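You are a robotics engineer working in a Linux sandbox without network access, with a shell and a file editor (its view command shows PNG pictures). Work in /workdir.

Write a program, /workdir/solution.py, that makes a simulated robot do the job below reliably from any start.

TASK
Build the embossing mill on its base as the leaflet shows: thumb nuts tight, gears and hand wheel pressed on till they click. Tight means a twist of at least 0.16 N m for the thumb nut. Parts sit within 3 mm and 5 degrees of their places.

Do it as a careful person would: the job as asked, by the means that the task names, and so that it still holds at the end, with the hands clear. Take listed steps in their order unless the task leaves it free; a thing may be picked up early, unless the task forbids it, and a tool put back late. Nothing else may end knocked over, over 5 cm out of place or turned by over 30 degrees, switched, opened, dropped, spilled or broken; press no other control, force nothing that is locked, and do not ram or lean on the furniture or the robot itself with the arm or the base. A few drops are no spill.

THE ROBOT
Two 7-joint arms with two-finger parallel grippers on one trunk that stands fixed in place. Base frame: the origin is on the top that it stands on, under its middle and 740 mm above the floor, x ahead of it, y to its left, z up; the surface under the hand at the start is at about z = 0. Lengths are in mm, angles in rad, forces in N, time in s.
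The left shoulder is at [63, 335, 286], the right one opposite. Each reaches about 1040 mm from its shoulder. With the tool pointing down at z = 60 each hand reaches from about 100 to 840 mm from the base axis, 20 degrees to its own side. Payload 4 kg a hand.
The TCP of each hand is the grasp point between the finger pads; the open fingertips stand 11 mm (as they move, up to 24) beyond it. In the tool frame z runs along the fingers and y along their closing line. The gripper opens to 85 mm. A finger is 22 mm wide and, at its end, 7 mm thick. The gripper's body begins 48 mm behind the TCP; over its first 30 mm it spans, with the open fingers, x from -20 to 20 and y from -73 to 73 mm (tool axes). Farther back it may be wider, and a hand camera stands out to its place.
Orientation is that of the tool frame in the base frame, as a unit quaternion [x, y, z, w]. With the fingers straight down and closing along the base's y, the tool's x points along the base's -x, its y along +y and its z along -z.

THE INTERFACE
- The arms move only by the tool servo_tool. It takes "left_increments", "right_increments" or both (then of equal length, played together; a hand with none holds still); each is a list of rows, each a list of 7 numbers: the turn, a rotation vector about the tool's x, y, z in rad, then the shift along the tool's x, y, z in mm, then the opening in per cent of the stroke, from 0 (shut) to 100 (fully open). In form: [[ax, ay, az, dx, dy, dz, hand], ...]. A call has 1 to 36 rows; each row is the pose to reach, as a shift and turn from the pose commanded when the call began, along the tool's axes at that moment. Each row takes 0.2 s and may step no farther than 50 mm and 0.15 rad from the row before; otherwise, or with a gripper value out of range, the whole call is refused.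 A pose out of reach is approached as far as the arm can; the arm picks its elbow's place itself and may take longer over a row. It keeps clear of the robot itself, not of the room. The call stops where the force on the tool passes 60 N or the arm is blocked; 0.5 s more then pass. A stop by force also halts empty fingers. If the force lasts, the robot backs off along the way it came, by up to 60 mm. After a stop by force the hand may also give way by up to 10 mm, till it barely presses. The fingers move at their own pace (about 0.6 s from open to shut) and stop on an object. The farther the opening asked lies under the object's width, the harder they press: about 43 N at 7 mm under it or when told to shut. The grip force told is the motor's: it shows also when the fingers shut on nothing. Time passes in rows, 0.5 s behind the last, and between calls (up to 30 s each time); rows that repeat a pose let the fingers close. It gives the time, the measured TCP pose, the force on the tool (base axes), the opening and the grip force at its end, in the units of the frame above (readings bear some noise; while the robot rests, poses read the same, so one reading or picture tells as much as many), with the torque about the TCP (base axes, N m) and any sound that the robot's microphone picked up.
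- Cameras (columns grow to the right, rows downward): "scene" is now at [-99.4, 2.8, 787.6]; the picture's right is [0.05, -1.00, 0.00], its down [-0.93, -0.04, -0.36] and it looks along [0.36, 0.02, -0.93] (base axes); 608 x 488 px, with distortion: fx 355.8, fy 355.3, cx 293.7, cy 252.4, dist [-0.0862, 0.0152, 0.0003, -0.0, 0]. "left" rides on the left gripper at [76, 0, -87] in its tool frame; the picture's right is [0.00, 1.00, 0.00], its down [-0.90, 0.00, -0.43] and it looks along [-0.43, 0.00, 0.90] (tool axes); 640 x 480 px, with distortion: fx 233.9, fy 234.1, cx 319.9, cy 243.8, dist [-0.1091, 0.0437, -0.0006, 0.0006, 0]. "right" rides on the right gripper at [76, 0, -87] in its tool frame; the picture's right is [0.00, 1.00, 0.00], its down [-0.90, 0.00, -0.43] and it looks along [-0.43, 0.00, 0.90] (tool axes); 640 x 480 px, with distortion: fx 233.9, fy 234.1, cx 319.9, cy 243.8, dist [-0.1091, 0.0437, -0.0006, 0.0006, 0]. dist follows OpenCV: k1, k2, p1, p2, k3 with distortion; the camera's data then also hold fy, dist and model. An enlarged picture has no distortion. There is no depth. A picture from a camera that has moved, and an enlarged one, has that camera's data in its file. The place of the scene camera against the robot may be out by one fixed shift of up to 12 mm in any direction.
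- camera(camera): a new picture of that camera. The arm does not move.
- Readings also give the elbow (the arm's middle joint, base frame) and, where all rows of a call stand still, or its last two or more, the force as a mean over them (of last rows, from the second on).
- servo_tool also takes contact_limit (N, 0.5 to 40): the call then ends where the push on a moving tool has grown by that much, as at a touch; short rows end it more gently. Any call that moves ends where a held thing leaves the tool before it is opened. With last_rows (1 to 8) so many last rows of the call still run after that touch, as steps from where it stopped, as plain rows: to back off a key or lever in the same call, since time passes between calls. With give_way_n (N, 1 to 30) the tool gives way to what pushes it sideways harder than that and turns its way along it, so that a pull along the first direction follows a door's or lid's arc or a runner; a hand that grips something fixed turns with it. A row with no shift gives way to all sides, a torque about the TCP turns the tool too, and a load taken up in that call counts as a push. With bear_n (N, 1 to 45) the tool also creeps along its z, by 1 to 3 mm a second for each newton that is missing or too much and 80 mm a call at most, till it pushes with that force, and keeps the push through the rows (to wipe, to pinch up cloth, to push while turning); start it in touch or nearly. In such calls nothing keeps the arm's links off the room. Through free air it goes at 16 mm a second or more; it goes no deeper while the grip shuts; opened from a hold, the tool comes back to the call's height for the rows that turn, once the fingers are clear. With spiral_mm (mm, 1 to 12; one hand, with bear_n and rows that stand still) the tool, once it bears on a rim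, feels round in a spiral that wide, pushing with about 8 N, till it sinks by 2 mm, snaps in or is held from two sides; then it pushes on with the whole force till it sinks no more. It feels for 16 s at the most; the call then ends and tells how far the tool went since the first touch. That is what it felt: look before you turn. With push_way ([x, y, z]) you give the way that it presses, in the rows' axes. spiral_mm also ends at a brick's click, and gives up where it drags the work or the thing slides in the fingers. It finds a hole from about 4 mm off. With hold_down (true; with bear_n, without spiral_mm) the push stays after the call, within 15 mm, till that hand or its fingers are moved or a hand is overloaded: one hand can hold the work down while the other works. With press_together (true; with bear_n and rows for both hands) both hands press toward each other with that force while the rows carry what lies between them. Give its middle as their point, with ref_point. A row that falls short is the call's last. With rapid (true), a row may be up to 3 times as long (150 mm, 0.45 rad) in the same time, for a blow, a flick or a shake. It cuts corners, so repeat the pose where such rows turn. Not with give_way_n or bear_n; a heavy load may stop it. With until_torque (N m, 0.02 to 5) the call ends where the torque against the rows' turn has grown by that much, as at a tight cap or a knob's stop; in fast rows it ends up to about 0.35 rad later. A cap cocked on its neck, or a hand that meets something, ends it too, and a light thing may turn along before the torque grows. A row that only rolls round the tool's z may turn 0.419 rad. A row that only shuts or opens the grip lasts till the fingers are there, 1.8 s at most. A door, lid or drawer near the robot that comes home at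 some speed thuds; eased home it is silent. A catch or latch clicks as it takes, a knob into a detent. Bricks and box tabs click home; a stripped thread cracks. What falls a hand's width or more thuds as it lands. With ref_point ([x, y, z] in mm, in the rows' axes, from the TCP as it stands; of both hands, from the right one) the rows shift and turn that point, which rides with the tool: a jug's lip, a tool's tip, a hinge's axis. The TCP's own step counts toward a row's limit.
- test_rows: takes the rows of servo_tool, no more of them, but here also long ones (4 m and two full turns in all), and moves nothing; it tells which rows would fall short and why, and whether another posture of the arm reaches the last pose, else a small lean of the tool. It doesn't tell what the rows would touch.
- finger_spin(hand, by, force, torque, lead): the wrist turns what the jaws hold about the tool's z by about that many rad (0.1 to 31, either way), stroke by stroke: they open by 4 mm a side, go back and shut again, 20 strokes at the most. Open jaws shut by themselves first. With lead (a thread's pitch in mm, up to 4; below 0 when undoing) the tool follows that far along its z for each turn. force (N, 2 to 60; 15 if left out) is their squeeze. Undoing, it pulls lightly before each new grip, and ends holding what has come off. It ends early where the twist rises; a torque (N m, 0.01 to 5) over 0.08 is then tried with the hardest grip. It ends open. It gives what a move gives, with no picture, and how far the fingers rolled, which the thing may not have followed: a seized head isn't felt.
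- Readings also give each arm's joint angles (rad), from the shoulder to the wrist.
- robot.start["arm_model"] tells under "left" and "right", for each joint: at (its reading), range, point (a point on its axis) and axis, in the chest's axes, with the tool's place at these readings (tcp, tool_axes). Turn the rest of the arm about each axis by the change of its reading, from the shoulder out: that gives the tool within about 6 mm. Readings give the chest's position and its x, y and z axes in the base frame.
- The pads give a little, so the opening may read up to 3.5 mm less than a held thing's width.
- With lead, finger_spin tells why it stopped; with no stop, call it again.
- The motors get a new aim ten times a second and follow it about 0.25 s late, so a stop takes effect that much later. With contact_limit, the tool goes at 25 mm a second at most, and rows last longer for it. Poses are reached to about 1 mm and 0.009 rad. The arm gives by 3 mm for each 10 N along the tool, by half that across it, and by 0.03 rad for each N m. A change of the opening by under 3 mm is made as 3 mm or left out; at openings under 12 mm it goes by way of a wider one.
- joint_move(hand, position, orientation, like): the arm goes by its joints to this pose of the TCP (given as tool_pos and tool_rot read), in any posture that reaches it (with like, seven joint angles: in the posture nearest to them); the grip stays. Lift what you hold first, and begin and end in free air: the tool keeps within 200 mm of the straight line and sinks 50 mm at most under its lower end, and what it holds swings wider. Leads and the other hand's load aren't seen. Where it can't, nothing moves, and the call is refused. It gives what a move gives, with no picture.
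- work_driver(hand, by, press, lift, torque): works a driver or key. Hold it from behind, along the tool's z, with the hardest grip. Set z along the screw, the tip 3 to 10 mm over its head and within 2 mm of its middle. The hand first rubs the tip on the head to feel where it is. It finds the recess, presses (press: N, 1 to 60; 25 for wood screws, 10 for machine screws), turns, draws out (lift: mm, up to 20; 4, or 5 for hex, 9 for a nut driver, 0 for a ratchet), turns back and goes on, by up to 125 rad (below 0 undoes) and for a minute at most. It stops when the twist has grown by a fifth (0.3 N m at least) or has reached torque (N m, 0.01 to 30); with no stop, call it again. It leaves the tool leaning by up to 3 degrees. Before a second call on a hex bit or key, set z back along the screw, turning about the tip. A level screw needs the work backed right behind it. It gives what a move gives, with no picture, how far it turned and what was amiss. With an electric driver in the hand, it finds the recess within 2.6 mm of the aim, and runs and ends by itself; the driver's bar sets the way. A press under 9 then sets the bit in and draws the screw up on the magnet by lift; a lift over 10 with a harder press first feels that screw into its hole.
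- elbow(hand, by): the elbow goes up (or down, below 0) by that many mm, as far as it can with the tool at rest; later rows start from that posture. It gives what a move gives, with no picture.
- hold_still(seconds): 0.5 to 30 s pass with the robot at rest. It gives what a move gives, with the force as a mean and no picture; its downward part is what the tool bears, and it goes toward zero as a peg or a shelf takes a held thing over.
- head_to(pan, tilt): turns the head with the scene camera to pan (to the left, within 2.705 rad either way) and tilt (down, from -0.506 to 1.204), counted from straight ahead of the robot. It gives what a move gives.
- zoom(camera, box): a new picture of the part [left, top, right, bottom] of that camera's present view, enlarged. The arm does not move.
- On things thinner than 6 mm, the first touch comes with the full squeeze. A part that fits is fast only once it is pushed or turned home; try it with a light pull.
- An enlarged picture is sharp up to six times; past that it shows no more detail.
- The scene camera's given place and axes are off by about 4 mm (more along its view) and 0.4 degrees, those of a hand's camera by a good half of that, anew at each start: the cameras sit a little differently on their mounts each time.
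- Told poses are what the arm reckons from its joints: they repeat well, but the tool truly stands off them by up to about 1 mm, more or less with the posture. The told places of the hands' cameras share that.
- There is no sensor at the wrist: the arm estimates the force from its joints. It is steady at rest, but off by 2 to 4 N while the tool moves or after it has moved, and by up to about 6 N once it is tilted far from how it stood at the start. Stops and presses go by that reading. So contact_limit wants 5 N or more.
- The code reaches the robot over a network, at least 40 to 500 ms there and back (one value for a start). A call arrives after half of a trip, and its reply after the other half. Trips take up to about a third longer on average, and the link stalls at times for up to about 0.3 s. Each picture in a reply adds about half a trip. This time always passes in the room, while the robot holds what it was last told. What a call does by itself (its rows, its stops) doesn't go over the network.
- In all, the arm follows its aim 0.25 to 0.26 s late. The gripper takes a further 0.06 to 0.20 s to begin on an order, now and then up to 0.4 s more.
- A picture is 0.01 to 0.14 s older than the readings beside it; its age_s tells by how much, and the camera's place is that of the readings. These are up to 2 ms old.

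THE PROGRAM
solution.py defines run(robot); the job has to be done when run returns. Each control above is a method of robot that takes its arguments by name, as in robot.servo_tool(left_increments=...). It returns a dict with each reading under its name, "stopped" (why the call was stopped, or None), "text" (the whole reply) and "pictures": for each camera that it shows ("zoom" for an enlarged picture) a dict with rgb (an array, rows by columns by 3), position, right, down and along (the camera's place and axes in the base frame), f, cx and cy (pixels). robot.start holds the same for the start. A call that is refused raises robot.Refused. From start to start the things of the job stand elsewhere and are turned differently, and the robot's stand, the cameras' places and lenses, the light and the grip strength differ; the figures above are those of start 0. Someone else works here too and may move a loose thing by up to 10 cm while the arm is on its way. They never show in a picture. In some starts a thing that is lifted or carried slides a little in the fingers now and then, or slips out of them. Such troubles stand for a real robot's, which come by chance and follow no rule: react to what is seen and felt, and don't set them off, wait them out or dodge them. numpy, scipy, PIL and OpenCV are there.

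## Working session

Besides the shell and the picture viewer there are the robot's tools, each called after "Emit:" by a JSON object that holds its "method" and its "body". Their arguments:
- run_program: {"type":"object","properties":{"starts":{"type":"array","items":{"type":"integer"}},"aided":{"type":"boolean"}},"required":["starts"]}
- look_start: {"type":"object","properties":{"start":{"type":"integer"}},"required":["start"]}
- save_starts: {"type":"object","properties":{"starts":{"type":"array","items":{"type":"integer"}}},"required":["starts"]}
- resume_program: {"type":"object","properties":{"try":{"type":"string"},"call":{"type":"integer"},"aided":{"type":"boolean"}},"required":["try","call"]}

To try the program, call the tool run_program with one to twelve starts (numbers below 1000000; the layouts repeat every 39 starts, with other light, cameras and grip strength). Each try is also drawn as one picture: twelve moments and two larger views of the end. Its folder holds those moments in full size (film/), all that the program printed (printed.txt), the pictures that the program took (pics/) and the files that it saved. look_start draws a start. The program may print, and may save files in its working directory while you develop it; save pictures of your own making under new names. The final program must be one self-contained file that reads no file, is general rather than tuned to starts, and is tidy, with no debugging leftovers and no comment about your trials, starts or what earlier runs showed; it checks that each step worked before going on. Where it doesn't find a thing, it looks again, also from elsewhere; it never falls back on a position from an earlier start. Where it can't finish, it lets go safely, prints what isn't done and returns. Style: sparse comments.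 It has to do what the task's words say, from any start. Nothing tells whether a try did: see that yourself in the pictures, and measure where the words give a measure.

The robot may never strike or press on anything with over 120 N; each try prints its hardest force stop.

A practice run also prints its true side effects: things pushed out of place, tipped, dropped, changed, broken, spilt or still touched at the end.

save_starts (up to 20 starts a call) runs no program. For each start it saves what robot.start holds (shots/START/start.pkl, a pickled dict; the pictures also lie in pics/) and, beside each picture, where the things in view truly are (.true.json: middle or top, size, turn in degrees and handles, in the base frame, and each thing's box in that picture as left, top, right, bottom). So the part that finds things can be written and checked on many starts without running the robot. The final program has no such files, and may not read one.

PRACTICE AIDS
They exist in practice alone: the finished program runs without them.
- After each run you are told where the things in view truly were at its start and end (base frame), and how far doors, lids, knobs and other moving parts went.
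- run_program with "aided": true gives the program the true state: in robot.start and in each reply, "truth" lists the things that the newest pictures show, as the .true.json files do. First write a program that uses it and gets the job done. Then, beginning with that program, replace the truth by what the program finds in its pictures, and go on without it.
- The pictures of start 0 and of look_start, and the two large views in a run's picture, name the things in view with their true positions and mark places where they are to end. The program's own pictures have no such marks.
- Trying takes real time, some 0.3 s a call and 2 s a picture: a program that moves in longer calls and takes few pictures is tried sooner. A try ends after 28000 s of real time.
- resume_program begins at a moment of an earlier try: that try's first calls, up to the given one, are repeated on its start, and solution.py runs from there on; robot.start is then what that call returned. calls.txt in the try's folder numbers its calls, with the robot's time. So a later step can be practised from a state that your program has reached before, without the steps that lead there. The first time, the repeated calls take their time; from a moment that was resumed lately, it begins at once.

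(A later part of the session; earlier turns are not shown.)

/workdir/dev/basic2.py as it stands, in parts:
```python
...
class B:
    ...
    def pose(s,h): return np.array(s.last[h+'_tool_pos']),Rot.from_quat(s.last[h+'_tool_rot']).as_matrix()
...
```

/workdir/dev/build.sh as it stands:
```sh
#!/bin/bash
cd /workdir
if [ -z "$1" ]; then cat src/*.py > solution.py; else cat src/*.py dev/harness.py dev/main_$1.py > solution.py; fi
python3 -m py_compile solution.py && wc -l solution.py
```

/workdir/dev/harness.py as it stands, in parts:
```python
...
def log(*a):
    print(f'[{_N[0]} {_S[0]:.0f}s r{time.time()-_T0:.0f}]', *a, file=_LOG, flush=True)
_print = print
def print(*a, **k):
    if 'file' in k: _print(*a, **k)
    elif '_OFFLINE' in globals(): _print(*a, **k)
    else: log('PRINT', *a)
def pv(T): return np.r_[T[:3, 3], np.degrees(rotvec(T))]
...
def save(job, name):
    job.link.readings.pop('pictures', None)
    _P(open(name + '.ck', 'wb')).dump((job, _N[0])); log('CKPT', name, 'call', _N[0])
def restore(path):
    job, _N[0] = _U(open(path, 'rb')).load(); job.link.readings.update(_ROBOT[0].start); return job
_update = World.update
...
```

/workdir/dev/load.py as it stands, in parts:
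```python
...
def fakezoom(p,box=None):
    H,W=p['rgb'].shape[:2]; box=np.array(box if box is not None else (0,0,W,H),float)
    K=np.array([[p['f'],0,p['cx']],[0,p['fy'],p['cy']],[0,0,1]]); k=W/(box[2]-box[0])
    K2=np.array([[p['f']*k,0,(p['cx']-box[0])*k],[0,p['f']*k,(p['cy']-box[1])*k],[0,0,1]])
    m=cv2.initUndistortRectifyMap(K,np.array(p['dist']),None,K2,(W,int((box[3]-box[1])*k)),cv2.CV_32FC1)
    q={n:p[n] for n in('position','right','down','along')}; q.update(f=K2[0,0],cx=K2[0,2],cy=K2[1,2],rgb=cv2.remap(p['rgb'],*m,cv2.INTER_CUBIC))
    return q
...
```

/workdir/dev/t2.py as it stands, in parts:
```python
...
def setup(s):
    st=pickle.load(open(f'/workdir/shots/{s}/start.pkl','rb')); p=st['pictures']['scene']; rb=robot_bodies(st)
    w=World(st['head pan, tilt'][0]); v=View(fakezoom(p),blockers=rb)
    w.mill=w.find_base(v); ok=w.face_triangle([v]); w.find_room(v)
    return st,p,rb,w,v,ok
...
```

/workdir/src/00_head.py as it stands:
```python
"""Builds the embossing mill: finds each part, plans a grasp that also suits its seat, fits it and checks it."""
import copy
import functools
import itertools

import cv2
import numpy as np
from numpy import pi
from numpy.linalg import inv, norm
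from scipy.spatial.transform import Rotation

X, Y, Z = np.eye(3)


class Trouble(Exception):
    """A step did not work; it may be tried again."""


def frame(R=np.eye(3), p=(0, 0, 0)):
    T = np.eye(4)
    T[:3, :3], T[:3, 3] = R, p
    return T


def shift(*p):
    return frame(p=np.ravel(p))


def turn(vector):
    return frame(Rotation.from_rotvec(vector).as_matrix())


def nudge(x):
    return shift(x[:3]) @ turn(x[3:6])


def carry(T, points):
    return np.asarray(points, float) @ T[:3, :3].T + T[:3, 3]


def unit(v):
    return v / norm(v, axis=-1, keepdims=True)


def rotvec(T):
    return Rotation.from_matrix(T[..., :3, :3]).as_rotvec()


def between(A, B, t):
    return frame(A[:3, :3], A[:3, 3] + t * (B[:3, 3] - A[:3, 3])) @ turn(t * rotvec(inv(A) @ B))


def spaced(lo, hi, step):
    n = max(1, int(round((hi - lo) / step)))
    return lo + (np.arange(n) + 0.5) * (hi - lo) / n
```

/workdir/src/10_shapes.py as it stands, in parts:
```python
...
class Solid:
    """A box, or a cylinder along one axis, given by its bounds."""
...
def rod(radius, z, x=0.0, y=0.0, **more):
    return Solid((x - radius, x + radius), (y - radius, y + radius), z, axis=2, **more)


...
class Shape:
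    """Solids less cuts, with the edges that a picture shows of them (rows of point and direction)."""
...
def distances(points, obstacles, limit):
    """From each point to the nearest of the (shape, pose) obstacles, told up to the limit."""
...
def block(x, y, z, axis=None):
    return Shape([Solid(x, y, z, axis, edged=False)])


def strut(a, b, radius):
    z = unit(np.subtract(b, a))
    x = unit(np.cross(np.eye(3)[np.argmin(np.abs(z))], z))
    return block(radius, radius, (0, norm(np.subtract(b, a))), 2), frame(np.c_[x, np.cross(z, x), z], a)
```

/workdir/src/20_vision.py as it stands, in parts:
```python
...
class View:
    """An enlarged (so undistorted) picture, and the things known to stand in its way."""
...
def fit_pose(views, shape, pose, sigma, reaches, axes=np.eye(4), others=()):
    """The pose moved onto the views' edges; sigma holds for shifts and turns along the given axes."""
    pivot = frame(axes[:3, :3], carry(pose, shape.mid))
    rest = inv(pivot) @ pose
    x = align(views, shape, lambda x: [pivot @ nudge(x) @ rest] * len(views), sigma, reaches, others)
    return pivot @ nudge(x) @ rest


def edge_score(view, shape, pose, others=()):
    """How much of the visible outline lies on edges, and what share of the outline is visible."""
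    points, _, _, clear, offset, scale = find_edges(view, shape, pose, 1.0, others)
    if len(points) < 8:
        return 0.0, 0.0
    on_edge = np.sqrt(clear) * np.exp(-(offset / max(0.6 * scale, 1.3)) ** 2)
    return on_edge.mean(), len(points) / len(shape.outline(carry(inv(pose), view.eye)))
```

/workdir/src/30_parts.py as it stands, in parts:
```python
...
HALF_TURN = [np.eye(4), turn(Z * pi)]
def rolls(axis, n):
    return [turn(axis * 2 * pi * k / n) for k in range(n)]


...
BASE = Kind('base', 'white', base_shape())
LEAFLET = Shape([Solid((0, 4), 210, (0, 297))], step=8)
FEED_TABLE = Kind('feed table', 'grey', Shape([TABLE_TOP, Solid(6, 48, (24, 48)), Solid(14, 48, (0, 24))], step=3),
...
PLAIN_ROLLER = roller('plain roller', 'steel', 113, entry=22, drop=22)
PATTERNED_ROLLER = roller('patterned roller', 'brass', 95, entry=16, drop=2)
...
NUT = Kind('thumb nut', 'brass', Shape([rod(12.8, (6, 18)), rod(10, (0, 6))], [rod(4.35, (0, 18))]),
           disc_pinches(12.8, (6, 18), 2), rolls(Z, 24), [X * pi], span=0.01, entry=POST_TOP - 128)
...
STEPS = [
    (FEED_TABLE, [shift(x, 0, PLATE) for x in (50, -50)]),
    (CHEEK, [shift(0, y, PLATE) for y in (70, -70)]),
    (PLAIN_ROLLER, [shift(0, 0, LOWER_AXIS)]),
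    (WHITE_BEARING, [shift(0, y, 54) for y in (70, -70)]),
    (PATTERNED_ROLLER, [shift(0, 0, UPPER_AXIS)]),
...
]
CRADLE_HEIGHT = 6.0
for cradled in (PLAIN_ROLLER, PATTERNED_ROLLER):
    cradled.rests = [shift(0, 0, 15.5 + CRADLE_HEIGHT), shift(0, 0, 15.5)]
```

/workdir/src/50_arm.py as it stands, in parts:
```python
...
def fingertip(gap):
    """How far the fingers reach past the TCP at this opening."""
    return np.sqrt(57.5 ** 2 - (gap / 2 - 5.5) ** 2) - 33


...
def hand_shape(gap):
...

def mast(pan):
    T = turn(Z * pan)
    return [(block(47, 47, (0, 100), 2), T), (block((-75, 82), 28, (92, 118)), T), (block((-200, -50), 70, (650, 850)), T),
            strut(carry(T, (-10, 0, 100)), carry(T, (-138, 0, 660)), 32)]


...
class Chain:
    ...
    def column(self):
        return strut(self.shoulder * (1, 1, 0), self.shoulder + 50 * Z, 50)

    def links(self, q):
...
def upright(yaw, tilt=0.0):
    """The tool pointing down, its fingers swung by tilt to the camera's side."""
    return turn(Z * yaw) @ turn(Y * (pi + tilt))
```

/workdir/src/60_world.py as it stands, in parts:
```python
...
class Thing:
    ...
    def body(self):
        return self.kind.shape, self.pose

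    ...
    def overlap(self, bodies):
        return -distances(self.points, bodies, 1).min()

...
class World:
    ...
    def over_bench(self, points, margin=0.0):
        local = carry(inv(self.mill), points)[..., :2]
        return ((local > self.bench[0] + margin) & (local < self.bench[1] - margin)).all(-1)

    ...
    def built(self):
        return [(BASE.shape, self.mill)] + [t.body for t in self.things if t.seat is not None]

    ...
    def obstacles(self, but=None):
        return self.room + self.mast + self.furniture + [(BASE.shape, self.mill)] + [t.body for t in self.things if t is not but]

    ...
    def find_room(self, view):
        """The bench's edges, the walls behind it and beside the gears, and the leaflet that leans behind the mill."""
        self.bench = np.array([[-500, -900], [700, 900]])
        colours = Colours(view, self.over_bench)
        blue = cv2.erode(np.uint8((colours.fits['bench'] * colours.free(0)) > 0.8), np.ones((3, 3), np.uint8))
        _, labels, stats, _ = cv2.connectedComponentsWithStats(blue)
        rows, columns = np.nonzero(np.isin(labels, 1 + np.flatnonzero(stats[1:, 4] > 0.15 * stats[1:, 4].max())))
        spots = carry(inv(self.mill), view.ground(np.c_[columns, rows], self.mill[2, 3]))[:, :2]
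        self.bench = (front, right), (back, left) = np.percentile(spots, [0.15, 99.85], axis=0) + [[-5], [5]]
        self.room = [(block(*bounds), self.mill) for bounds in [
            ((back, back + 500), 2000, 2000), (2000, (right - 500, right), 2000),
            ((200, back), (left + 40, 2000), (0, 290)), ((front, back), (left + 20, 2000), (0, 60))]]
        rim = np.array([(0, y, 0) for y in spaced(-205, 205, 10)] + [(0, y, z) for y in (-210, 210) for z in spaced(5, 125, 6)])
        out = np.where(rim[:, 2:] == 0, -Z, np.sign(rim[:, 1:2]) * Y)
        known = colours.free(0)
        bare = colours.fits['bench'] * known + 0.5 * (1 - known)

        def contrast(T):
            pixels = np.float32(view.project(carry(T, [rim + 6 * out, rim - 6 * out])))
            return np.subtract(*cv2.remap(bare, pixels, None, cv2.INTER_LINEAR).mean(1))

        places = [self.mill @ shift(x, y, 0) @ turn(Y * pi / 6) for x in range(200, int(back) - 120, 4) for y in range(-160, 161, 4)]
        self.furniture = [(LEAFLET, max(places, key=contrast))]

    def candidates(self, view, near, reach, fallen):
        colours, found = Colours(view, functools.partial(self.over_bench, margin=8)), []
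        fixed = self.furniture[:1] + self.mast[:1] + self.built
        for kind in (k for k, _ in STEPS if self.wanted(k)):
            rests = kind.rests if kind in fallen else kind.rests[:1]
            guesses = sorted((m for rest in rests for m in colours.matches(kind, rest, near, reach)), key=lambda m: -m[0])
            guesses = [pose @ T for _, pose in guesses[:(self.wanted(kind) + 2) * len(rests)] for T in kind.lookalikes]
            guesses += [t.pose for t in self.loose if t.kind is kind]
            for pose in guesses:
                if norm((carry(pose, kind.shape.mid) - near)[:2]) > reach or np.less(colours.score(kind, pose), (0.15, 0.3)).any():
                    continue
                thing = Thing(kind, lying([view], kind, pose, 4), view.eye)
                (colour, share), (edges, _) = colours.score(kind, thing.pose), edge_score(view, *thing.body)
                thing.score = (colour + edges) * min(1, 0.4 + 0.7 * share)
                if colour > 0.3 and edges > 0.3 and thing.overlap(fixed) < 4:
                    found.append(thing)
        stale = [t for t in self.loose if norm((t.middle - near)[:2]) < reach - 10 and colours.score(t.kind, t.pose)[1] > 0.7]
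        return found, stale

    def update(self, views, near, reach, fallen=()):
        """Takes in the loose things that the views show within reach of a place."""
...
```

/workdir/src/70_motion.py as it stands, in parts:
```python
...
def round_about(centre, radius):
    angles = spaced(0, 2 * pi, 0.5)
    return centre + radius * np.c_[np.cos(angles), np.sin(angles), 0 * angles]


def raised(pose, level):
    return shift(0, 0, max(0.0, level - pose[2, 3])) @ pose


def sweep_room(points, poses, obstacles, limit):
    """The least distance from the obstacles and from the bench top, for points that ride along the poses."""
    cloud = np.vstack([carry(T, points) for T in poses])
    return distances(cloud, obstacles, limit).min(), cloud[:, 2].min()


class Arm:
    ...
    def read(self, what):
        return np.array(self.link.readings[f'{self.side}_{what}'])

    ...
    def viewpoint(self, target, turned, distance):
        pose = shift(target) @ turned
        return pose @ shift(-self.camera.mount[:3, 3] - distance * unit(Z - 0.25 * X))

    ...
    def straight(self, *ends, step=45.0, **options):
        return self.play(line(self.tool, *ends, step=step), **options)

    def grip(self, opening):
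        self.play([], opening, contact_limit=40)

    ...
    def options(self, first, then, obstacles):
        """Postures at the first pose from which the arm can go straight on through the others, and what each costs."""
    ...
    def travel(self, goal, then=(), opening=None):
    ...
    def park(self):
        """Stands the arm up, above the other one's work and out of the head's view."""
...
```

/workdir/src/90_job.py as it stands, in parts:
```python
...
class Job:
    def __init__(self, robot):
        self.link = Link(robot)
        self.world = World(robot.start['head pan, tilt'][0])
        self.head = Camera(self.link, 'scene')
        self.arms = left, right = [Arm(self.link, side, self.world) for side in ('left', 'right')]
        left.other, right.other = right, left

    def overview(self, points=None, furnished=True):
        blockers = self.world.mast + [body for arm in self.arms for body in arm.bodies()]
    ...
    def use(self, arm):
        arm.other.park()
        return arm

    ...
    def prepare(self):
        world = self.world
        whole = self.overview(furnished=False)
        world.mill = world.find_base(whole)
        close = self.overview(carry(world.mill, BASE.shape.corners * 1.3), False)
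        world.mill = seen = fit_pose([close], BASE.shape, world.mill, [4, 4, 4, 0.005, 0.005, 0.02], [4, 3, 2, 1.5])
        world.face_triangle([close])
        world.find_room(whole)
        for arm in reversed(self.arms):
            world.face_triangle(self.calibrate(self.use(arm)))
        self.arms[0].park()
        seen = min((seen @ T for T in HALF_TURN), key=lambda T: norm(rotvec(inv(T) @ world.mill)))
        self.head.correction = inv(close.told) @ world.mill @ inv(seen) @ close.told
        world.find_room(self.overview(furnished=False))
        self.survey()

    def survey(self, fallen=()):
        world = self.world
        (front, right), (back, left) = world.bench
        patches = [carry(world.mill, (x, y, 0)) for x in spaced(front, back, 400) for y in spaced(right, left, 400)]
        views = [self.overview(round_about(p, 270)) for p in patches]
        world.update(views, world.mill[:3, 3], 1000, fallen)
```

View /workdir/view/a.jpg

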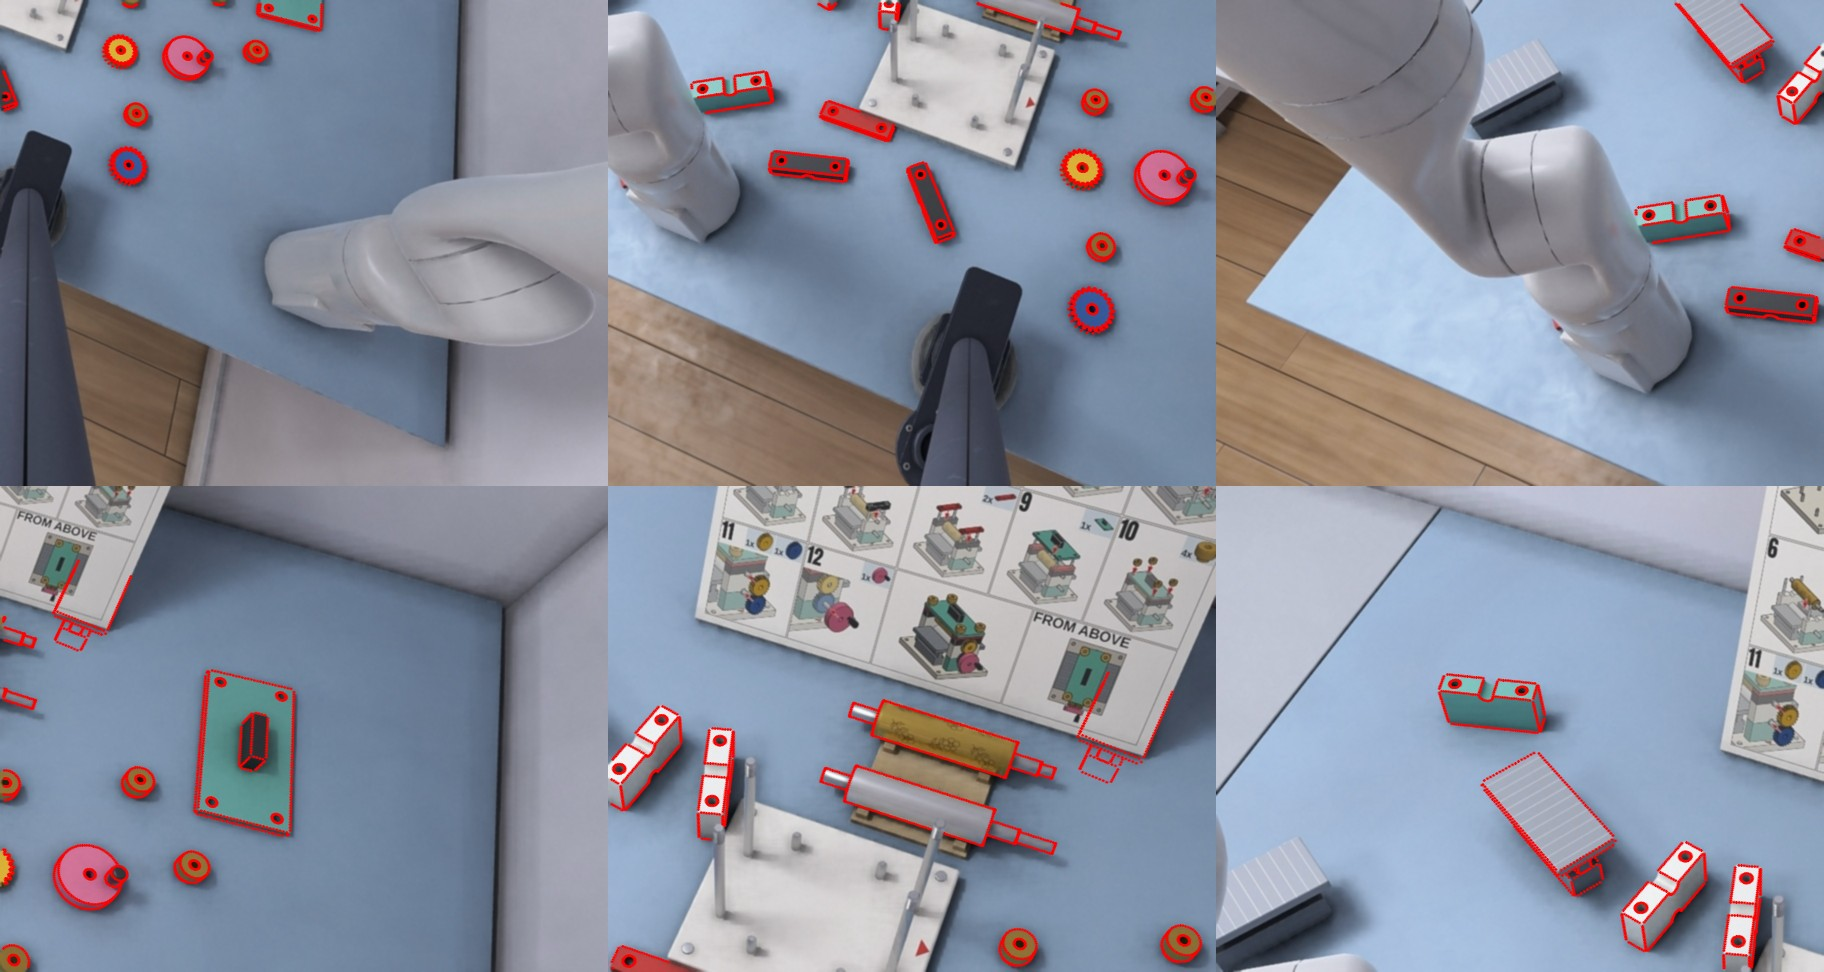

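```bash
cd /workdir && python3 - <<'E'
s=open('src/30_parts.py').read()
s=s.replace("LEAFLET = Shape([Solid((0, 4), 210, (0, 297))], step=8)","LEAFLET = Shape([Solid((0, 25), 211, (0, 297), edged=False), Solid((25, 110), 150, (50, 200), edged=False)])")
open('src/30_parts.py','w').write(s)
s=open('src/50_arm.py').read()
s=s.replace('''        return strut(self.shoulder * (1, 1, 0), self.shoulder + 50 * Z, 50)
''','''        return COLUMN, shift(self.shoulder * (1, 1, 0))
''')
s=s.replace('''def mast(pan):''','''COLUMN = Shape([rod(48, (0, 240), edged=False), rod(66, (230, 335), edged=False), Solid((-72, 0), 44, (0, 90), edged=False)])


def mast(pan):''')
open('src/50_arm.py','w').write(s)
E
cat > src/80_plan.py <<'E'


# ---------------------------------------------------------------- choosing a grasp

TILTS = np.radians([0, 10, -10, 20, -20, 29, -29, 37, -37, 45, -45, 53, -53])
SLIDES, BITES = np.array([0, 3, -3, 6, -6, 9, -9, 15, -15, 22, -22, 30, -30.0]), np.array([19, 14, 10, 6, 2.5])
LOOK_HEIGHT, HOVER = 85.0, 9.0
Grasp = collections.namedtuple('Grasp', 'cost pose width centred')
Plan = collections.namedtuple('Plan', 'cost arm thing grasp opening seat twin release')


def grasps(kind, pose):
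    """Tool poses, in the part's own frame, that take it from above as it lies; the soundest first."""
    found, back, centre = [], inv(pose), carry(pose, kind.shape.mid)
    floor = max(0.0, carry(pose, kind.shape.corners)[:, 2].min()) + 1.5
    for pinch in kind.pinches:
        axis, points = pose[:3, :3] @ pinch.axis, carry(pose, pinch.points)
        if abs(axis[2]) > 0.35:
            continue
        middle, full = points.mean(0), None
        for tilt, y in itertools.product(TILTS, (axis, -axis)):
            z = unit(y * y[2] - Z)
            R = np.c_[np.cross(y, z), y, z] @ turn(Y * tilt)[:3, :3]
            u, _, w = ((points - middle) @ R).T
            under = np.abs(u - SLIDES[:, None]) < 10.6
            first = np.where(under, w, 1e3).min(1)
            lowest = middle[2] + SLIDES * R[2, 0] - 11 * abs(R[2, 0]) - (pinch.width / 2 + 14) * abs(R[2, 1]) - floor
            depth = np.minimum(first[:, None] + BITES, lowest[:, None] / -R[2, 2])
            held = under[:, None] & (w < depth[..., None])
            count = held.sum(-1)
            full = full or count[0, 2]
            mean_u, mean_w = (held @ v / np.maximum(count, 1) for v in (u, w))
            lever = (middle + mean_u[..., None] * R[:, 0] + mean_w[..., None] * R[:, 2] - centre) @ np.cross(y, z)
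            cost = abs(tilt) + np.abs(lever) / 12 + np.abs(mean_u - SLIDES[:, None]) / 20
            cost += np.maximum(8 - (depth - mean_w), 0) / 8 + 1.5 * np.maximum(1 - count / max(full, 1), 0)
            cost[(count < 0.3 * max(full, 1)) | (depth - mean_w < 1.8) | (np.diff(depth, prepend=np.inf) == 0)] = np.inf
            for i, j in np.argwhere(cost < min(cost.min() + 2.5 - 3 * min(abs(tilt), 0.7), 9)):
                tool = frame(R, middle + SLIDES[i] * R[:, 0] + (depth[i, j] - fingertip(pinch.width)) * R[:, 2])
                found.append(Grasp(cost[i, j], back @ tool, pinch.width, tilt == 0 and i == 0))
    return sorted(found, key=lambda g: g.cost)


class Planner:
    """Weighs ways for one arm to bring one thing to one of several places."""

    def __init__(self, arm, thing):
        self.arm, self.thing, self.kind, self.known = arm, thing, thing.kind, {}
        self.obstacles = arm.obstacles(but=thing, whole=False)
        self.solid = self.obstacles + [arm.chain.column()]

    def remembered(self, function, pose, grain, *more):
        key = function.__name__, np.round(pose[:3] / (0.02, 0.02, 0.02, grain) + 0.013).astype(int).tobytes(), *more
        if key not in self.known:
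            self.known[key] = function(pose, *more)
        return self.known[key]

    def strain(self, pose, way):
        """The least cost of a posture that brings the tool down to the pose, the last stretch along the way."""
        before = shift(way) @ pose
        costs = self.arm.options(raised(before, 200), [before, pose], self.obstacles)[1]
        return costs.min(initial=np.inf)

    def room(self, poses, gap, more=()):
        room, lowest = sweep_room(hand_shape(round(gap)).skin, poses, self.solid + list(more), 8)
        return room if lowest > 0.5 else -1

    def pick(self, grasp):
        """The cost of taking the thing so, and the opening to come with."""
        tool = self.thing.pose @ grasp.pose
        cost = self.remembered(self.strain, tool, 25, (0, 0, LOOK_HEIGHT))
        if cost == np.inf:
            return cost, None
        best = np.inf, None
        for spare in (16, 8):
            gap = min(grasp.width + spare, 85)
            room = self.room([tool], gap)
            if room > 1.5 and self.room([tool], gap, [self.thing.body]) > 1.5:
                room = min(room, self.room([shift(0, 0, h) @ tool for h in (10, 22, 36, 55, 80, 110, 150)], gap))
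                if room > 1.5:
                    best = min(best, (cost + 0.2 * max(6 - room, 0) + (16 - spare) / 20, gap), key=lambda b: b[0])
                if room >= 6:
                    break
        return best

    def place(self, tool, width, axis, entry, drop):
        """The cost of leaving the thing with this pose of the tool, and how far short of it the fingers have to let go."""
        axis = np.array(axis)
        if tool[2, 2] > 0.05 or self.remembered(self.strain, tool, 25, tuple(np.round(axis * (entry + HOVER)))) == np.inf:
            return np.inf, None
        for release in np.arange(0, drop + 0.1, 1.0):
            room = self.room([shift(axis * release) @ tool], width + 7)
            if room > 1.0:
                way = [shift(axis * h) @ tool for h in np.r_[np.arange(release + 8, entry, 16), entry + HOVER]]
                way += [shift(0, 0, h) @ way[-1] for h in (25, 60, 110)]
                if self.room(way, width + 7) > 1.0:
                    strain = self.remembered(self.strain, tool, 25, tuple(np.round(axis * (entry + HOVER))))
                    return strain + 0.08 * release + 0.1 * max(3 - room, 0), release
            if room < -8:
                break
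        return np.inf, None

    def placing(self, grasp, seats, twins, entry, drop):
        """The cheapest (cost, seat, twin, release) for a grasp."""
        best = np.inf, None, None, None
        for seat, twin in itertools.product(seats, twins):
            tool = seat @ twin @ grasp.pose
            cost, release = self.remembered(self.place, tool, 0.7, grasp.width, tuple(np.round(seat[:3, 2], 3)), entry, drop)
            cost += 0.3 * abs(tool[2, 1]) + 0.03 * norm(rotvec(inv(tool) @ self.thing.pose @ grasp.pose))
            if cost < best[0]:
                best = cost, seat, twin, release
        return best

    def plan(self, seats, twins, entry, drop, bound=np.inf, centred=False):
        best, now = None, self.arm.tool
        for grasp in grasps(self.kind, self.thing.pose):
            if grasp.cost >= bound:
                break
            tool = self.thing.pose @ grasp.pose
            cost = grasp.cost + 0.1 * norm(rotvec(inv(now) @ tool)) * (not self.arm.parked)
            if cost >= bound or (centred and not grasp.centred) or self.remembered(self.strain, tool, 25, (0, 0, LOOK_HEIGHT)) == np.inf:
                continue
            there, *where = self.placing(grasp, seats, twins, entry, drop)
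            if cost + there < bound:
                here, opening = self.pick(grasp)
                if cost + there + here < bound:
                    best = Plan(cost + there + here, self.arm, self.thing, grasp, opening, *where)
                    bound = min(best.cost, grasp.cost + 1.0)
        return best
E
sed -i 's/^import copy$/import collections\nimport copy/' src/00_head.py
cat > dev/mkworlds.py <<'E'
exec(open('/workdir/dev/t2.py').read().split("if __name__")[0])
KINDS={k.name:k for k,_ in STEPS}
for s in map(int,sys.argv[1:]):
    st,p,rb,w,v,ok=setup(s)
    d=-w.mill[2,3]; ray=w.mill[:3,3]-v.eye
    if w.mill[0,0]<0: w.mill=w.mill@turn(Z*pi); w.find_room(v)
    tr=json.load(open(f'shots/{s}/pics/000_scene.true.json'))['things']
    v.pose[2,3]+=d; w.mill[2,3]=0
    v2=View(fakezoom(p),blockers=rb+w.built+w.furniture); v2.pose=v.pose; _update(w,[v2],w.mill[:3,3],900)
    off=[]
    for t in tr:
        c=[x for x in w.things if x.kind.name==t['name'] and norm(x.middle[:2]-t['centre'][:2])<35 and 'roller' not in t['name']]
        if c: off.append(np.array(t['centre'][:2])-c[0].middle[:2])
    off=np.r_[np.median(off,0),0]; w.mill=shift(off)@w.mill@turn(-rotvec(w.mill)*(1,1,0))
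    things=[(t.kind.name,shift(off)@t.pose) for t in w.things]
    for t in tr:
        k=KINDS[t['name']]
        things=[x for x in things if not(x[0]==k.name and norm(carry(x[1],k.shape.mid)[:2]-t['centre'][:2])<35) and not(x[0]==k.name and k.name!='thumb nut' and not x[-1].flags.writeable==False and False)]
    names=[t['name'] for t in tr]
    things=[x for x in things if x[0] not in names or x[0]=='thumb nut']
    for t in tr:
        k=KINDS[t['name']]; yaw=np.radians(t['yaw']+(180 if 'roller' in k.name else 90))
        things.append((k.name,shift(*t['centre'][:2],0)@turn(Z*yaw)@k.rests[0]))
    pickle.dump(dict(mill=w.mill,things=things,leaf=shift(off)@w.furniture[0][1],bench=w.bench),open(f'dev/worlds/{s}.pkl','wb'))
    print(s,len(things),w.mill[:2,3],w.bench.ravel().round(),carry(inv(w.mill),shift(off)[:3,3]+w.furniture[0][1][:3,3])[:2].round(),flush=True)
E
mkdir -p dev/worlds; export OMP_NUM_THREADS=1 OPENBLAS_NUM_THREADS=1; (python3 dev/mkworlds.py $(seq 0 2 38) > /tmp/a.txt 2>&1 &  python3 dev/mkworlds.py $(seq 1 2 38) > /tmp/b.txt 2>&1; wait); sort -n /tmp/a.txt /tmp/b.txt
```

```text
0 20 [ 275.34 -136.03] [-350. -599.  451.  607.] [240.  64.]
1 20 [296.95 110.4 ] [-352. -600.  447.  597.] [256.  24.]
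2 19 [ 297.72 -189.28] [-352. -600.  449.  600.] [252.  -4.]
3 19 [297.91  10.62] [-352. -601.  450.  600.] [252.   0.]
4 20 [296.71   9.43] [-352. -597.  449.  603.] [256.  -0.]
5 19 [248.89 -40.3 ] [-351. -600.  447.  598.] [252. -56.]
6 18 [ 297.39 -190.21] [-352. -598.  449.  604.] [260.  12.]
7 19 [ 297.64 -190.74] [-352. -598.  450.  607.] [256.  -0.]
8 20 [297.49 110.06] [-505. -601.  450.  599.] [256.  -8.]
9 20 [297.54 -89.85] [-352. -598.  449.  602.] [252.  -0.]
10 20 [297.9  109.46] [-354. -602.  454.  603.] [256.  -0.]
11 20 [297.57 109.79] [-352. -601.  449.  599.] [252.  -0.]
12 20 [297.5  109.64] [-353. -601.  450.  595.] [252.  -0.]
13 19 [247.74  59.45] [-350. -598.  448.  601.] [256.  -0.]
14 20 [297.21 109.99] [-353. -600.  445.  599.] [252.  -0.]
15 19 [ 297.77 -189.68] [-352. -598.  447.  604.] [256.  -0.]
16 18 [296.72 -90.82] [-351. -594.  453.  607.] [260.   4.]
17 20 [297.71   9.94] [-354. -602.  447.  597.] [256.  -4.]
18 18 [ 298.51 -190.2 ] [-353. -598.  451.  606.] [260.  -4.]
19 20 [247.56 -40.09] [-352. -599.  450.  599.] [252.  -4.]
20 20 [298.02 109.83] [-350. -600.  440.  594.] [248. -12.]
21 19 [ 298.41 -190.14] [-504. -599.  448.  603.] [256.  -4.]
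22 20 [298.91 110.07] [-353. -602.  450.  599.] [256.   0.]
23 20 [298.01   9.96] [-352. -599.  451.  603.] [252.   0.]
24 20 [297.59 110.17] [-352. -601.  448.  472.] [252. -36.]
25 20 [247.22  60.01] [-350. -600.  450.  599.] [248.   8.]
26 20 [249.94  59.27] [-412. -600.  446.  597.] [252.  -4.]
27 20 [299.35   9.02] [-352. -599.  449.  602.] [252.  -4.]
28 20 [297.41 109.89] [-353. -602.  450.  596.] [256.  -0.]
29 20 [297.9  109.85] [-353. -600.  443.  598.] [252.   0.]
30 19 [ 298.47 -190.45] [-352. -598.  452.  606.] [256. -20.]
31 20 [299.43 -89.12] [-352. -599.  448.  597.] [252.  -0.]
32 20 [298.42  10.77] [-352. -603.  452.  597.] [252.   0.]
33 20 [248.66 160.1 ] [-508. -603.  448.  593.] [256.   0.]
34 20 [297.89 -90.24] [-352. -598.  448.  603.] [248. -16.]
35 18 [298.03 -89.83] [-351. -597.  447.  601.] [252.   0.]
36 20 [297.47  10.11] [-354. -602.  448.  599.] [252.  -4.]
37 20 [298.71 158.64] [-352. -600.  448.  600.] [252.  -0.]
38 20 [298.76 159.21] [-352. -604.  450.  593.] [252.   0.]
```

```bash
cd /workdir && python3 - <<'E'
s=open('src/60_world.py').read()
a=s.index("        self.bench = (front, right), (back, left) = np.percentile"); b=s.index("        rim = np.array(")
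s=s[:a]+"        self.set_room(np.percentile(spots, [0.15, 99.85], axis=0) + [[-5], [5]])\n"+s[b:]
s=s.replace("range(200, int(back) - 120, 4)","range(200, 320, 4)")
s=s.replace("    def candidates(",'''    def set_room(self, bench):
        self.bench = (front, right), (back, left) = bench
        walls = [((back, back + 500), 2000, 2000), (2000, (right - 500, right), 2000)]
        next_bench = [((200, back), (left + 40, 2000), (0, 290)), ((front, back), (left + 20, 2000), (0, 60))]
        self.room = [(block(*bounds), self.mill) for bounds in walls + next_bench]

    def candidates(''')
open('src/60_world.py','w').write(s)
E
cat > dev/feas.py <<'E'
exec(open('/workdir/dev/load.py').read())
KINDS={k.name:k for k,_ in STEPS}
def fake(s):
    st=pickle.load(open(f'/workdir/shots/{s}/start.pkl','rb')); _ROBOT[0].start=st; job=Job(_ROBOT[0]); w=job.world
    d=pickle.load(open(f'/workdir/dev/worlds/{s}.pkl','rb')); w.mill=d['mill']; w.set_room(np.array([[-350,-600],[450,600.]])); w.furniture=[(LEAFLET,d['leaf'])]
    w.things=[Thing(KINDS[n],T) for n,T in d['things']]
    for k,seats in STEPS:
        while sum(t.kind is k for t in w.things)<len(seats): w.things.append(Thing(k,shift(440,-420-60*len(w.things)%3+w.mill[1,3]*.5+70*(20-len(w.things)),0)@k.rests[0])); w.things[-1].made=1
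    for a in job.arms: a.parked=True
    return job
if __name__=='__main__':
  for s in map(int,sys.argv[1:]):
    job=fake(s); w=job.world; out=[]; T0=time.time(); last=None
    for kind,seats in STEPS:
        for seat in seats:
            t0=time.time(); best=None
            for arm in sorted(job.arms,key=lambda a:a is not last):
                for th in [t for t in w.loose if t.kind is kind]:
                    extra=0.5*(arm is not last)
                    p=Planner(arm,th).plan([w.mill@seat],kind.twins,kind.entry,kind.drop,(best.cost if best else np.inf)-extra,centred=kind is NUT)
                    if p: best=p._replace(cost=p.cost+extra)
            if best is None:
                th=[t for t in w.loose if t.kind is kind][0]; out.append(f'**{kind.name}{"(made)"*hasattr(th,"made")} {th.middle[:2].round()} {time.time()-t0:.0f}s**'); th.pose=w.mill@seat
            else:
                th=best.thing; last=best.arm; T=th.pose@best.grasp.pose; tilt=np.degrees(np.arccos(-T[2,2]))
                out.append(f'{kind.name.split()[0][:4]}:{best.arm.side[0]}{best.cost:.1f}'+(f't{tilt:.0f}' if tilt>1 else '')+(f'r{best.release:.0f}' if best.release else '')+(f'({time.time()-t0:.0f}s)' if time.time()-t0>5 else ''))
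                th.pose=best.seat@best.twin
            th.seat=seat
    print(s,f'{time.time()-T0:.0f}s',' '.join(out),flush=True)
E
export OMP_NUM_THREADS=1 OPENBLAS_NUM_THREADS=1; timeout 500 python3 dev/feas.py 12 5
```

```text
12 116s feed:l0.5 feed:l0.0 side:l0.7 **side cheek [180. 346.] 16s** plai:l2.1r22(59s) whit:l0.0 whit:l0.2 patt:l0.0 blac:l1.2r9 blac:r2.5t10r8(7s) pres:r3.0 pres:l3.6t37 top:l0.3t10 thum:l0.0 thum:l0.0 thum:l0.0 thum:l0.3 yell:r1.7t10(6s) blue:r1.7t29 hand:r0.7t20
5 124s feed:l0.5 feed:l0.0 side:l0.9(11s) side:r2.4r8(13s) plai:r2.6r22(58s) whit:l0.5(5s) whit:l1.2(6s) patt:l0.0 blac:l1.2r9 blac:r1.7r9(7s) pres:r0.6 pres:r0.7 top:r0.0 thum:r0.0 thum:r0.0 thum:l0.5 **thumb nut [ 243. -383.] 1s** yell:r1.8t10 blue:r1.9t29 hand:r0.7t20
```

```bash
cd /workdir && python3 - <<'E'
s=open('src/80_plan.py').read()
a=s.index("        axis = np.array(axis)\n"); b=s.index("    def placing(")
s=s[:a]+'''        axis, gap = np.array(axis), width + RELEASE_SPARE
        strain = self.remembered(self.strain, tool, 25, tuple(np.round(axis * (entry + HOVER)))) if tool[2, 2] < 0.05 else np.inf
        if strain == np.inf or self.room([shift(axis * drop) @ tool], gap) < 1:
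            return np.inf, None
        release = 0.0
        while (room := self.room([shift(axis * release) @ tool], gap)) < 1:
            release = min(drop, release + max(1.2 - room, 0.7))
        way = [shift(axis * h) @ tool for h in np.r_[np.arange(release + 8, entry, 16), entry + HOVER]]
        if self.room(way + [shift(0, 0, h) @ way[-1] for h in (25, 60, 110)], gap) < 1:
            return np.inf, None
        return strain + 0.06 * release + 0.1 * max(3 - room, 0), release

'''+s[b:]
s=s.replace("LOOK_HEIGHT, HOVER = 85.0, 9.0","LOOK_HEIGHT, HOVER, RELEASE_SPARE = 85.0, 9.0, 7.0")
open('src/80_plan.py','w').write(s)

s=open('src/90_job.py').read()
s+='''
    def inspect(self, arm, place, radius=120.0, fallen=()):
        view = arm.look(round_about(place, radius))
        self.fresh = self.world.update([view], place, radius, fallen)
        return self.fresh

    def cheapest(self, things, *target, **options):
        best = None
        for arm, thing in itertools.product(sorted(self.arms, key=lambda a: a.parked), sorted(things, key=lambda t: t not in self.fresh)):
            extra = 0.6 * arm.parked + 0.5 * (thing not in self.fresh) + 2 * max(1.3 - thing.score, 0)
            plan = Planner(arm, thing).plan(*target, bound=best.cost - extra if best else np.inf, **options)
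            best = plan._replace(cost=plan.cost + extra) if plan else best
        return best

    def clearings(self, thing):
        """Two open places on the bench, handy for the arms, as frames turned all round."""
        spots = np.array([(x, y, 10) for x in range(150, 560, 25) for y in range(-500, 501, 25)], float)
        spots = spots[self.world.over_bench(spots, 90)]
        room = distances(spots, self.world.obstacles(thing), 200) - thing.kind.shape.radius
        shoulders = np.array([norm(spots[:, :2] - arm.chain.shoulder[:2], axis=1) for arm in self.arms])
        cost = np.maximum(70 - room, 0) / 10 + np.maximum(280 - shoulders.min(0), 0) / 20 + norm(spots - thing.middle, axis=1) / 300
        first = spots[cost.argmin()]
        second = spots[np.argmin(cost + 100 * (norm(spots - first, axis=1) < 150))]
        return [shift(*spot[:2], 0) @ T for spot in (first, second) for T in rolls(Z, 8)]

    def choose(self, kind, seats):
        """A plan that brings a part of this kind to one of the seats or, failing that, to a better place on the bench."""
        things = [t for t in self.world.loose if t.kind is kind]
        if not things:
            things = self.search(kind)
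        plan = self.cheapest(things, [self.world.mill @ s for s in seats], kind.twins, kind.entry, kind.drop, centred=kind is NUT)
        if plan:
            return plan, min(seats, key=lambda s: norm(self.world.mill @ s - plan.seat))
        for thing, rest in itertools.product(things, kind.rests):
            plan = self.cheapest([thing], self.clearings(thing), [rest @ T for T in kind.twins], 20, 0)
            if plan:
                return plan, None
        raise Trouble(f'no hand can take the {kind.name}')

    def search(self, kind):
        """Looks for a part that is not known, from the head and then with the hands wherever the head cannot see."""
        def known():
            return [t for t in self.world.loose if t.kind is kind]

        for arm in self.arms:
            arm.park()
        self.survey([kind])
        (front, right), (back, left) = self.world.bench
        places = [carry(self.world.mill, (x, y, 0)) for x in spaced(front, back - 100, 230) for y in spaced(right, left, 240)]
        places.sort(key=lambda p: min(norm(p[:2] - 1.3 * arm.chain.shoulder[:2]) + 150 * (arm is not self.usual_arm(kind)) for arm in self.arms))
        for place in places:
            if known():
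                break
            for arm in sorted(self.arms, key=lambda a: norm(place - a.chain.shoulder)):
                if self.peer(arm, place):
                    self.inspect(arm, place, 220, [kind])
                    break
        if not known():
            raise Trouble(f'no {kind.name} is to be found')
        return known()

    def usual_arm(self, kind):
        return self.arms[[k for k, _ in STEPS].index(kind) > 6]

    def peer(self, arm, place):
        """Brings the hand's camera to where it sees the place, if it can."""
        bearing = np.arctan2(*(place - arm.chain.shoulder)[1::-1]) + pi
        for tilt, yaw, distance in itertools.product((0, -0.5), (0, 0.9, -0.9, 1.8, -1.8), (330, 400)):
            pose = arm.viewpoint(place, upright(bearing + yaw, tilt), distance)
            if len(arm.options(pose, [], arm.obstacles(whole=False))[0]):
                try:
                    self.use(arm).travel(pose, opening=85)
                    return True
                except Trouble:
                    pass
        return False

    def take(self, kind, seats):
        """Goes to a part, looks at it from close by and grips it."""
        self.fresh = []
        for _ in range(7):
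            plan, seat = self.choose(kind, seats)
            arm, thing = self.use(plan.arm), plan.thing
            pick = thing.pose @ plan.grasp.pose
            above = shift(0, 0, LOOK_HEIGHT) @ pick
            off = inv(arm.tool) @ above
            if thing in self.fresh and norm(off[:3, 3]) < 50 and norm(rotvec(off)) < 0.4:
                break
            arm.travel(above, [pick], plan.opening)
            if not any(t.kind is kind for t in self.inspect(arm, thing.middle)):
                self.inspect(arm, thing.middle, 220, [kind])
        else:
            raise Trouble(f'the {kind.name} cannot be approached')
        over = kind.height(thing.pose) + 8 - carry(pick, hand_shape(round(plan.opening)).corners)[:, 2].min()
        arm.straight(*[above] * bool(norm(off[:3, 3]) > 4 or norm(rotvec(off)) > 0.05), shift(0, 0, over) @ pick, opening=plan.opening)
        if not arm.straight(pick, contact_limit=9):
            raise Trouble(f'something is in the way of the fingers at the {kind.name}')
        arm.grip(max(plan.grasp.width - 9, 0))
        if abs(arm.gap - plan.grasp.width + 1.5) > 3.5:
            raise Trouble(f'the fingers did not close on the {kind.name}')
        arm.load, arm.held = thing, inv(plan.grasp.pose)
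        return plan, seat

    def sight_load(self, arm):
        """Finds how the part sits in the fingers."""
        kind = arm.load.kind
        view = arm.look(carry(arm.load.pose @ shift(kind.shape.mid), 1.25 * (kind.shape.corners - kind.shape.mid)))
        tool, found = arm.tool, []
        for pivot, reach in ((0, 3), (0, 8), (0.15, 6), (-0.15, 6), (0.35, 6), (-0.35, 6)):
            for look in kind.lookalikes if kind.span < pi else HALF_TURN[:1]:
                pose = tool @ shift(0, 0, 15) @ turn(Y * pivot) @ shift(0, 0, -15) @ arm.held @ look
                reaches = [r for r in (8, 6, 4.5, 3, 2, 1.5, 1, 0.6) if r <= reach]
                pose = fit_pose([view], kind.shape, pose, [reach, 0.3, reach, 0.006, 0.02 * reach, 0.006], reaches, tool)
                found.append((edge_score(view, kind.shape, pose)[0] - 0.03 * (reach > 3), pose))
            if max(f[0] for f in found) > 0.6:
                break
        score, pose = max(found, key=lambda f: f[0])
        arm.load.pose, arm.held = pose, inv(tool) @ pose
        return score

    def sight_mill(self, arm):
        """The base as this hand sees it from here, which takes out the arm's own small errors."""
        view = arm.look(carry(self.world.mill, BASE.shape.corners), mill=False)
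        others = self.world.built[1:] + ([arm.load.body] if arm.load else [])
        return fit_pose([view], BASE.shape, self.world.mill, [0.8, 0.8, 0.4, 0.001, 0.001, 0.003], [2, 1.5, 1, 0.6], others=others)

    def let_go(self, arm, width, away):
        arm.load = None
        arm.grip(width + RELEASE_SPARE)
        arm.straight(shift(away) @ arm.tool, settle=1)

    def set_down(self, plan):
        arm, thing = plan.arm, plan.thing
        place = plan.seat @ plan.twin
        arm.travel(shift(0, 0, 30) @ place @ inv(arm.held), [place @ inv(arm.held)])
        self.sight_load(arm)
        arm.straight(shift(0, 0, 6) @ place @ inv(arm.held))
        arm.straight(shift(0, 0, -0.5) @ place @ inv(arm.held), step=2, contact_limit=6)
        self.let_go(arm, plan.grasp.width, 70 * Z)

    def insert(self, plan, seat):
        arm, thing, kind = plan.arm, plan.thing, plan.thing.kind
        mill = self.world.mill

        def tool_at(height):
            return mill @ seat @ shift(0, 0, height) @ plan.twin @ inv(arm.held)

        def height():
            return (inv(mill @ seat) @ thing.pose @ inv(plan.twin))[2, 3]

        arm.travel(tool_at(kind.entry + HOVER), [tool_at(plan.release)])
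        for attempt in range(4):
            self.sight_load(arm)
            mill = self.sight_mill(arm)
            arm.straight(tool_at(kind.entry + 3), settle=1)
            if self.lower(arm, kind, tool_at, height, plan):
                break
            arm.straight(shift((mill @ seat)[:3, 2] * (kind.entry + HOVER - height())) @ arm.tool, settle=2)
        else:
            raise Trouble(f'the {kind.name} does not go onto its seat')
        self.let_go(arm, plan.grasp.width, (mill @ seat)[:3, 2] * (kind.entry + HOVER - height()))
        thing.pose, thing.seat = self.world.mill @ seat @ plan.twin, seat

    def lower(self, arm, kind, tool_at, height, plan):
        end = plan.release + 0.4
        arm.straight(tool_at(max(end, kind.entry - 7)), step=2.5, contact_limit=8)
        if height() > max(end, kind.entry - 7) + 2:
            return False
        if height() > end + 1:
            arm.straight(tool_at(end), contact_limit=15)
        return height() < end + 2.5

    def offset(self, arm, thing):
        """Where a fitted part is seen to be, against its seat."""
        kind, seat = thing.kind, self.world.mill @ thing.seat
        view = arm.look(carry(thing.pose @ shift(kind.shape.mid), 1.4 * (kind.shape.corners - kind.shape.mid)), mill=False)
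        others = [body for body in self.world.built if body[1] is not thing.pose]
        found = []
        for height in (0, 4, 9, 15):
            pose = fit_pose([view], kind.shape, shift(seat[:3, 2] * height) @ thing.pose, [1, 1, 2, 0.02, 0.02, 0.01], [2.5, 2, 1.5, 1, 0.6], seat, others)
            found.append((edge_score(view, kind.shape, pose, others)[0] - 0.04 * (height > 0), pose))
        score, pose = max(found, key=lambda f: f[0])
        return score, inv(thing.pose) @ pose

    def fit(self, kind, seats):
        for attempt in range(6):
            plan, seat = self.take(kind, seats)
            if seat is None:
                self.set_down(plan)
                continue
            self.insert(plan, seat)
            self.offset(plan.arm, plan.thing)
            return seat
        raise Trouble(f'the {kind.name} could not be fitted')

    def open_seats(self, seats):
        return [s for s in seats if not any(t.seat is not None and np.allclose(t.seat, s) for t in self.world.things)]
'''
s=s.replace("        left.other, right.other = right, left\n","        left.other, right.other = right, left\n        self.fresh = []\n")
s=s.replace('''        self.survey()

''','''        self.survey()
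        rollers = [t.pose for t in world.things if t.kind in (PLAIN_ROLLER, PATTERNED_ROLLER)]
        if len(rollers) == 2 and norm(rollers[0][:3, 3] - rollers[1][:3, 3]) < 90:
            middle = (rollers[0][:2, 3] + rollers[1][:2, 3]) / 2
            world.furniture.append((CRADLE, frame(rollers[0][:3, :3], (*middle, 0))))

''',1)
open('src/90_job.py','w').write(s)
s=open('src/30_parts.py').read()
s=s.replace("CRADLE_HEIGHT = 6.0\n","CRADLE_HEIGHT = 6.0\nCRADLE = Shape([Solid(54, y, (0, z), edged=False) for y, z in ((52, CRADLE_HEIGHT), ((34, 46), 9), ((-46, -34), 9))])\n")
open('src/30_parts.py','w').write(s)
s=open('src/60_world.py').read()
s=s.replace("fixed = self.furniture[:1] + self.mast[:1] + self.built","fixed = self.furniture + self.mast[:1] + self.built").replace("thing.overlap(fixed) < 4:","thing.overlap(fixed) < 2.9 + 2 * (kind.trim == 'steel' and kind.span > pi):")
s=s.replace("thing.overlap(fixed) < 2.9 + 2 * (kind.trim == 'steel' and kind.span > pi):","thing.overlap(fixed) < 4.4:")
open('src/60_world.py','w').write(s)
s=open('dev/harness.py').read()
s+='''
def _wrap(cls, name, fmt):
    f = getattr(cls, name)
    def g(self, *a, **k):
        t = time.time(); r = f(self, *a, **k); log(name, fmt(self, r, *a, **k), f'({time.time()-t:.1f}s)'); return r
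    setattr(cls, name, g)
_wrap(Job, 'choose', lambda s, r, *a: (r[0].thing.kind.name, r[0].arm.side, round(float(r[0].cost), 2), 'grasp', pv(r[0].grasp.pose), 'tilt', round(float(np.degrees(np.arccos(np.clip(-(r[0].thing.pose @ r[0].grasp.pose)[2, 2], -1, 1))))), 'open', r[0].opening, 'rel', round(float(r[0].release), 1), 'RELOCATE' if r[1] is None else r[1][:3, 3]))
_sl = Job.sight_load
def _sl2(self, arm):
    h = arm.held; r = _sl(self, arm); c = arm.load.kind.shape.mid
    log('sight_load', r if r is None else np.round(r, 2), 'moved', carry(arm.held, c) - carry(h, c), np.degrees(rotvec(arm.held @ inv(h)))); return r
Job.sight_load = _sl2
_wrap(Job, 'sight_mill', lambda s, r, *a: pv(inv(s.world.mill) @ r))
_wrap(Job, 'offset', lambda s, r, arm, t: (t.kind.name, round(float(r[0]), 2), pv(r[1])))
'''
open('dev/harness.py','w').write(s)
E
cat > dev/main_steps.py <<'E'
def run(robot):
    _ROBOT[0] = robot
    cfg = eval(open('/workdir/dev/cfg.txt').read())
    try:
        if cfg.get('from'): job = restore('/workdir/runs/' + cfg['from'] + '.ck')
        else:
            job = Job(robot); job.prepare(); save(job, 'prepared')
            log('mill', pv(job.world.mill), 'bench', job.world.bench.ravel(), 'corr', [pv(c.correction) for c in (job.arms[0].camera, job.arms[1].camera, job.head)])
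        n = 0
        for kind, seats in STEPS:
            for _ in seats:
                n += 1
                if n > cfg.get('upto', 20): return
                if sum(t.seat is not None for t in job.world.things) >= n: continue
                log('=====', n, kind.name)
                job.fit(kind, job.open_seats(seats)); save(job, f'p{n}')
    except Exception:
        log(traceback.format_exc()); _print('EXC')
E
echo "dict(upto=13)" > dev/cfg.txt; dev/build.sh steps
```

```text
1533 solution.py
```

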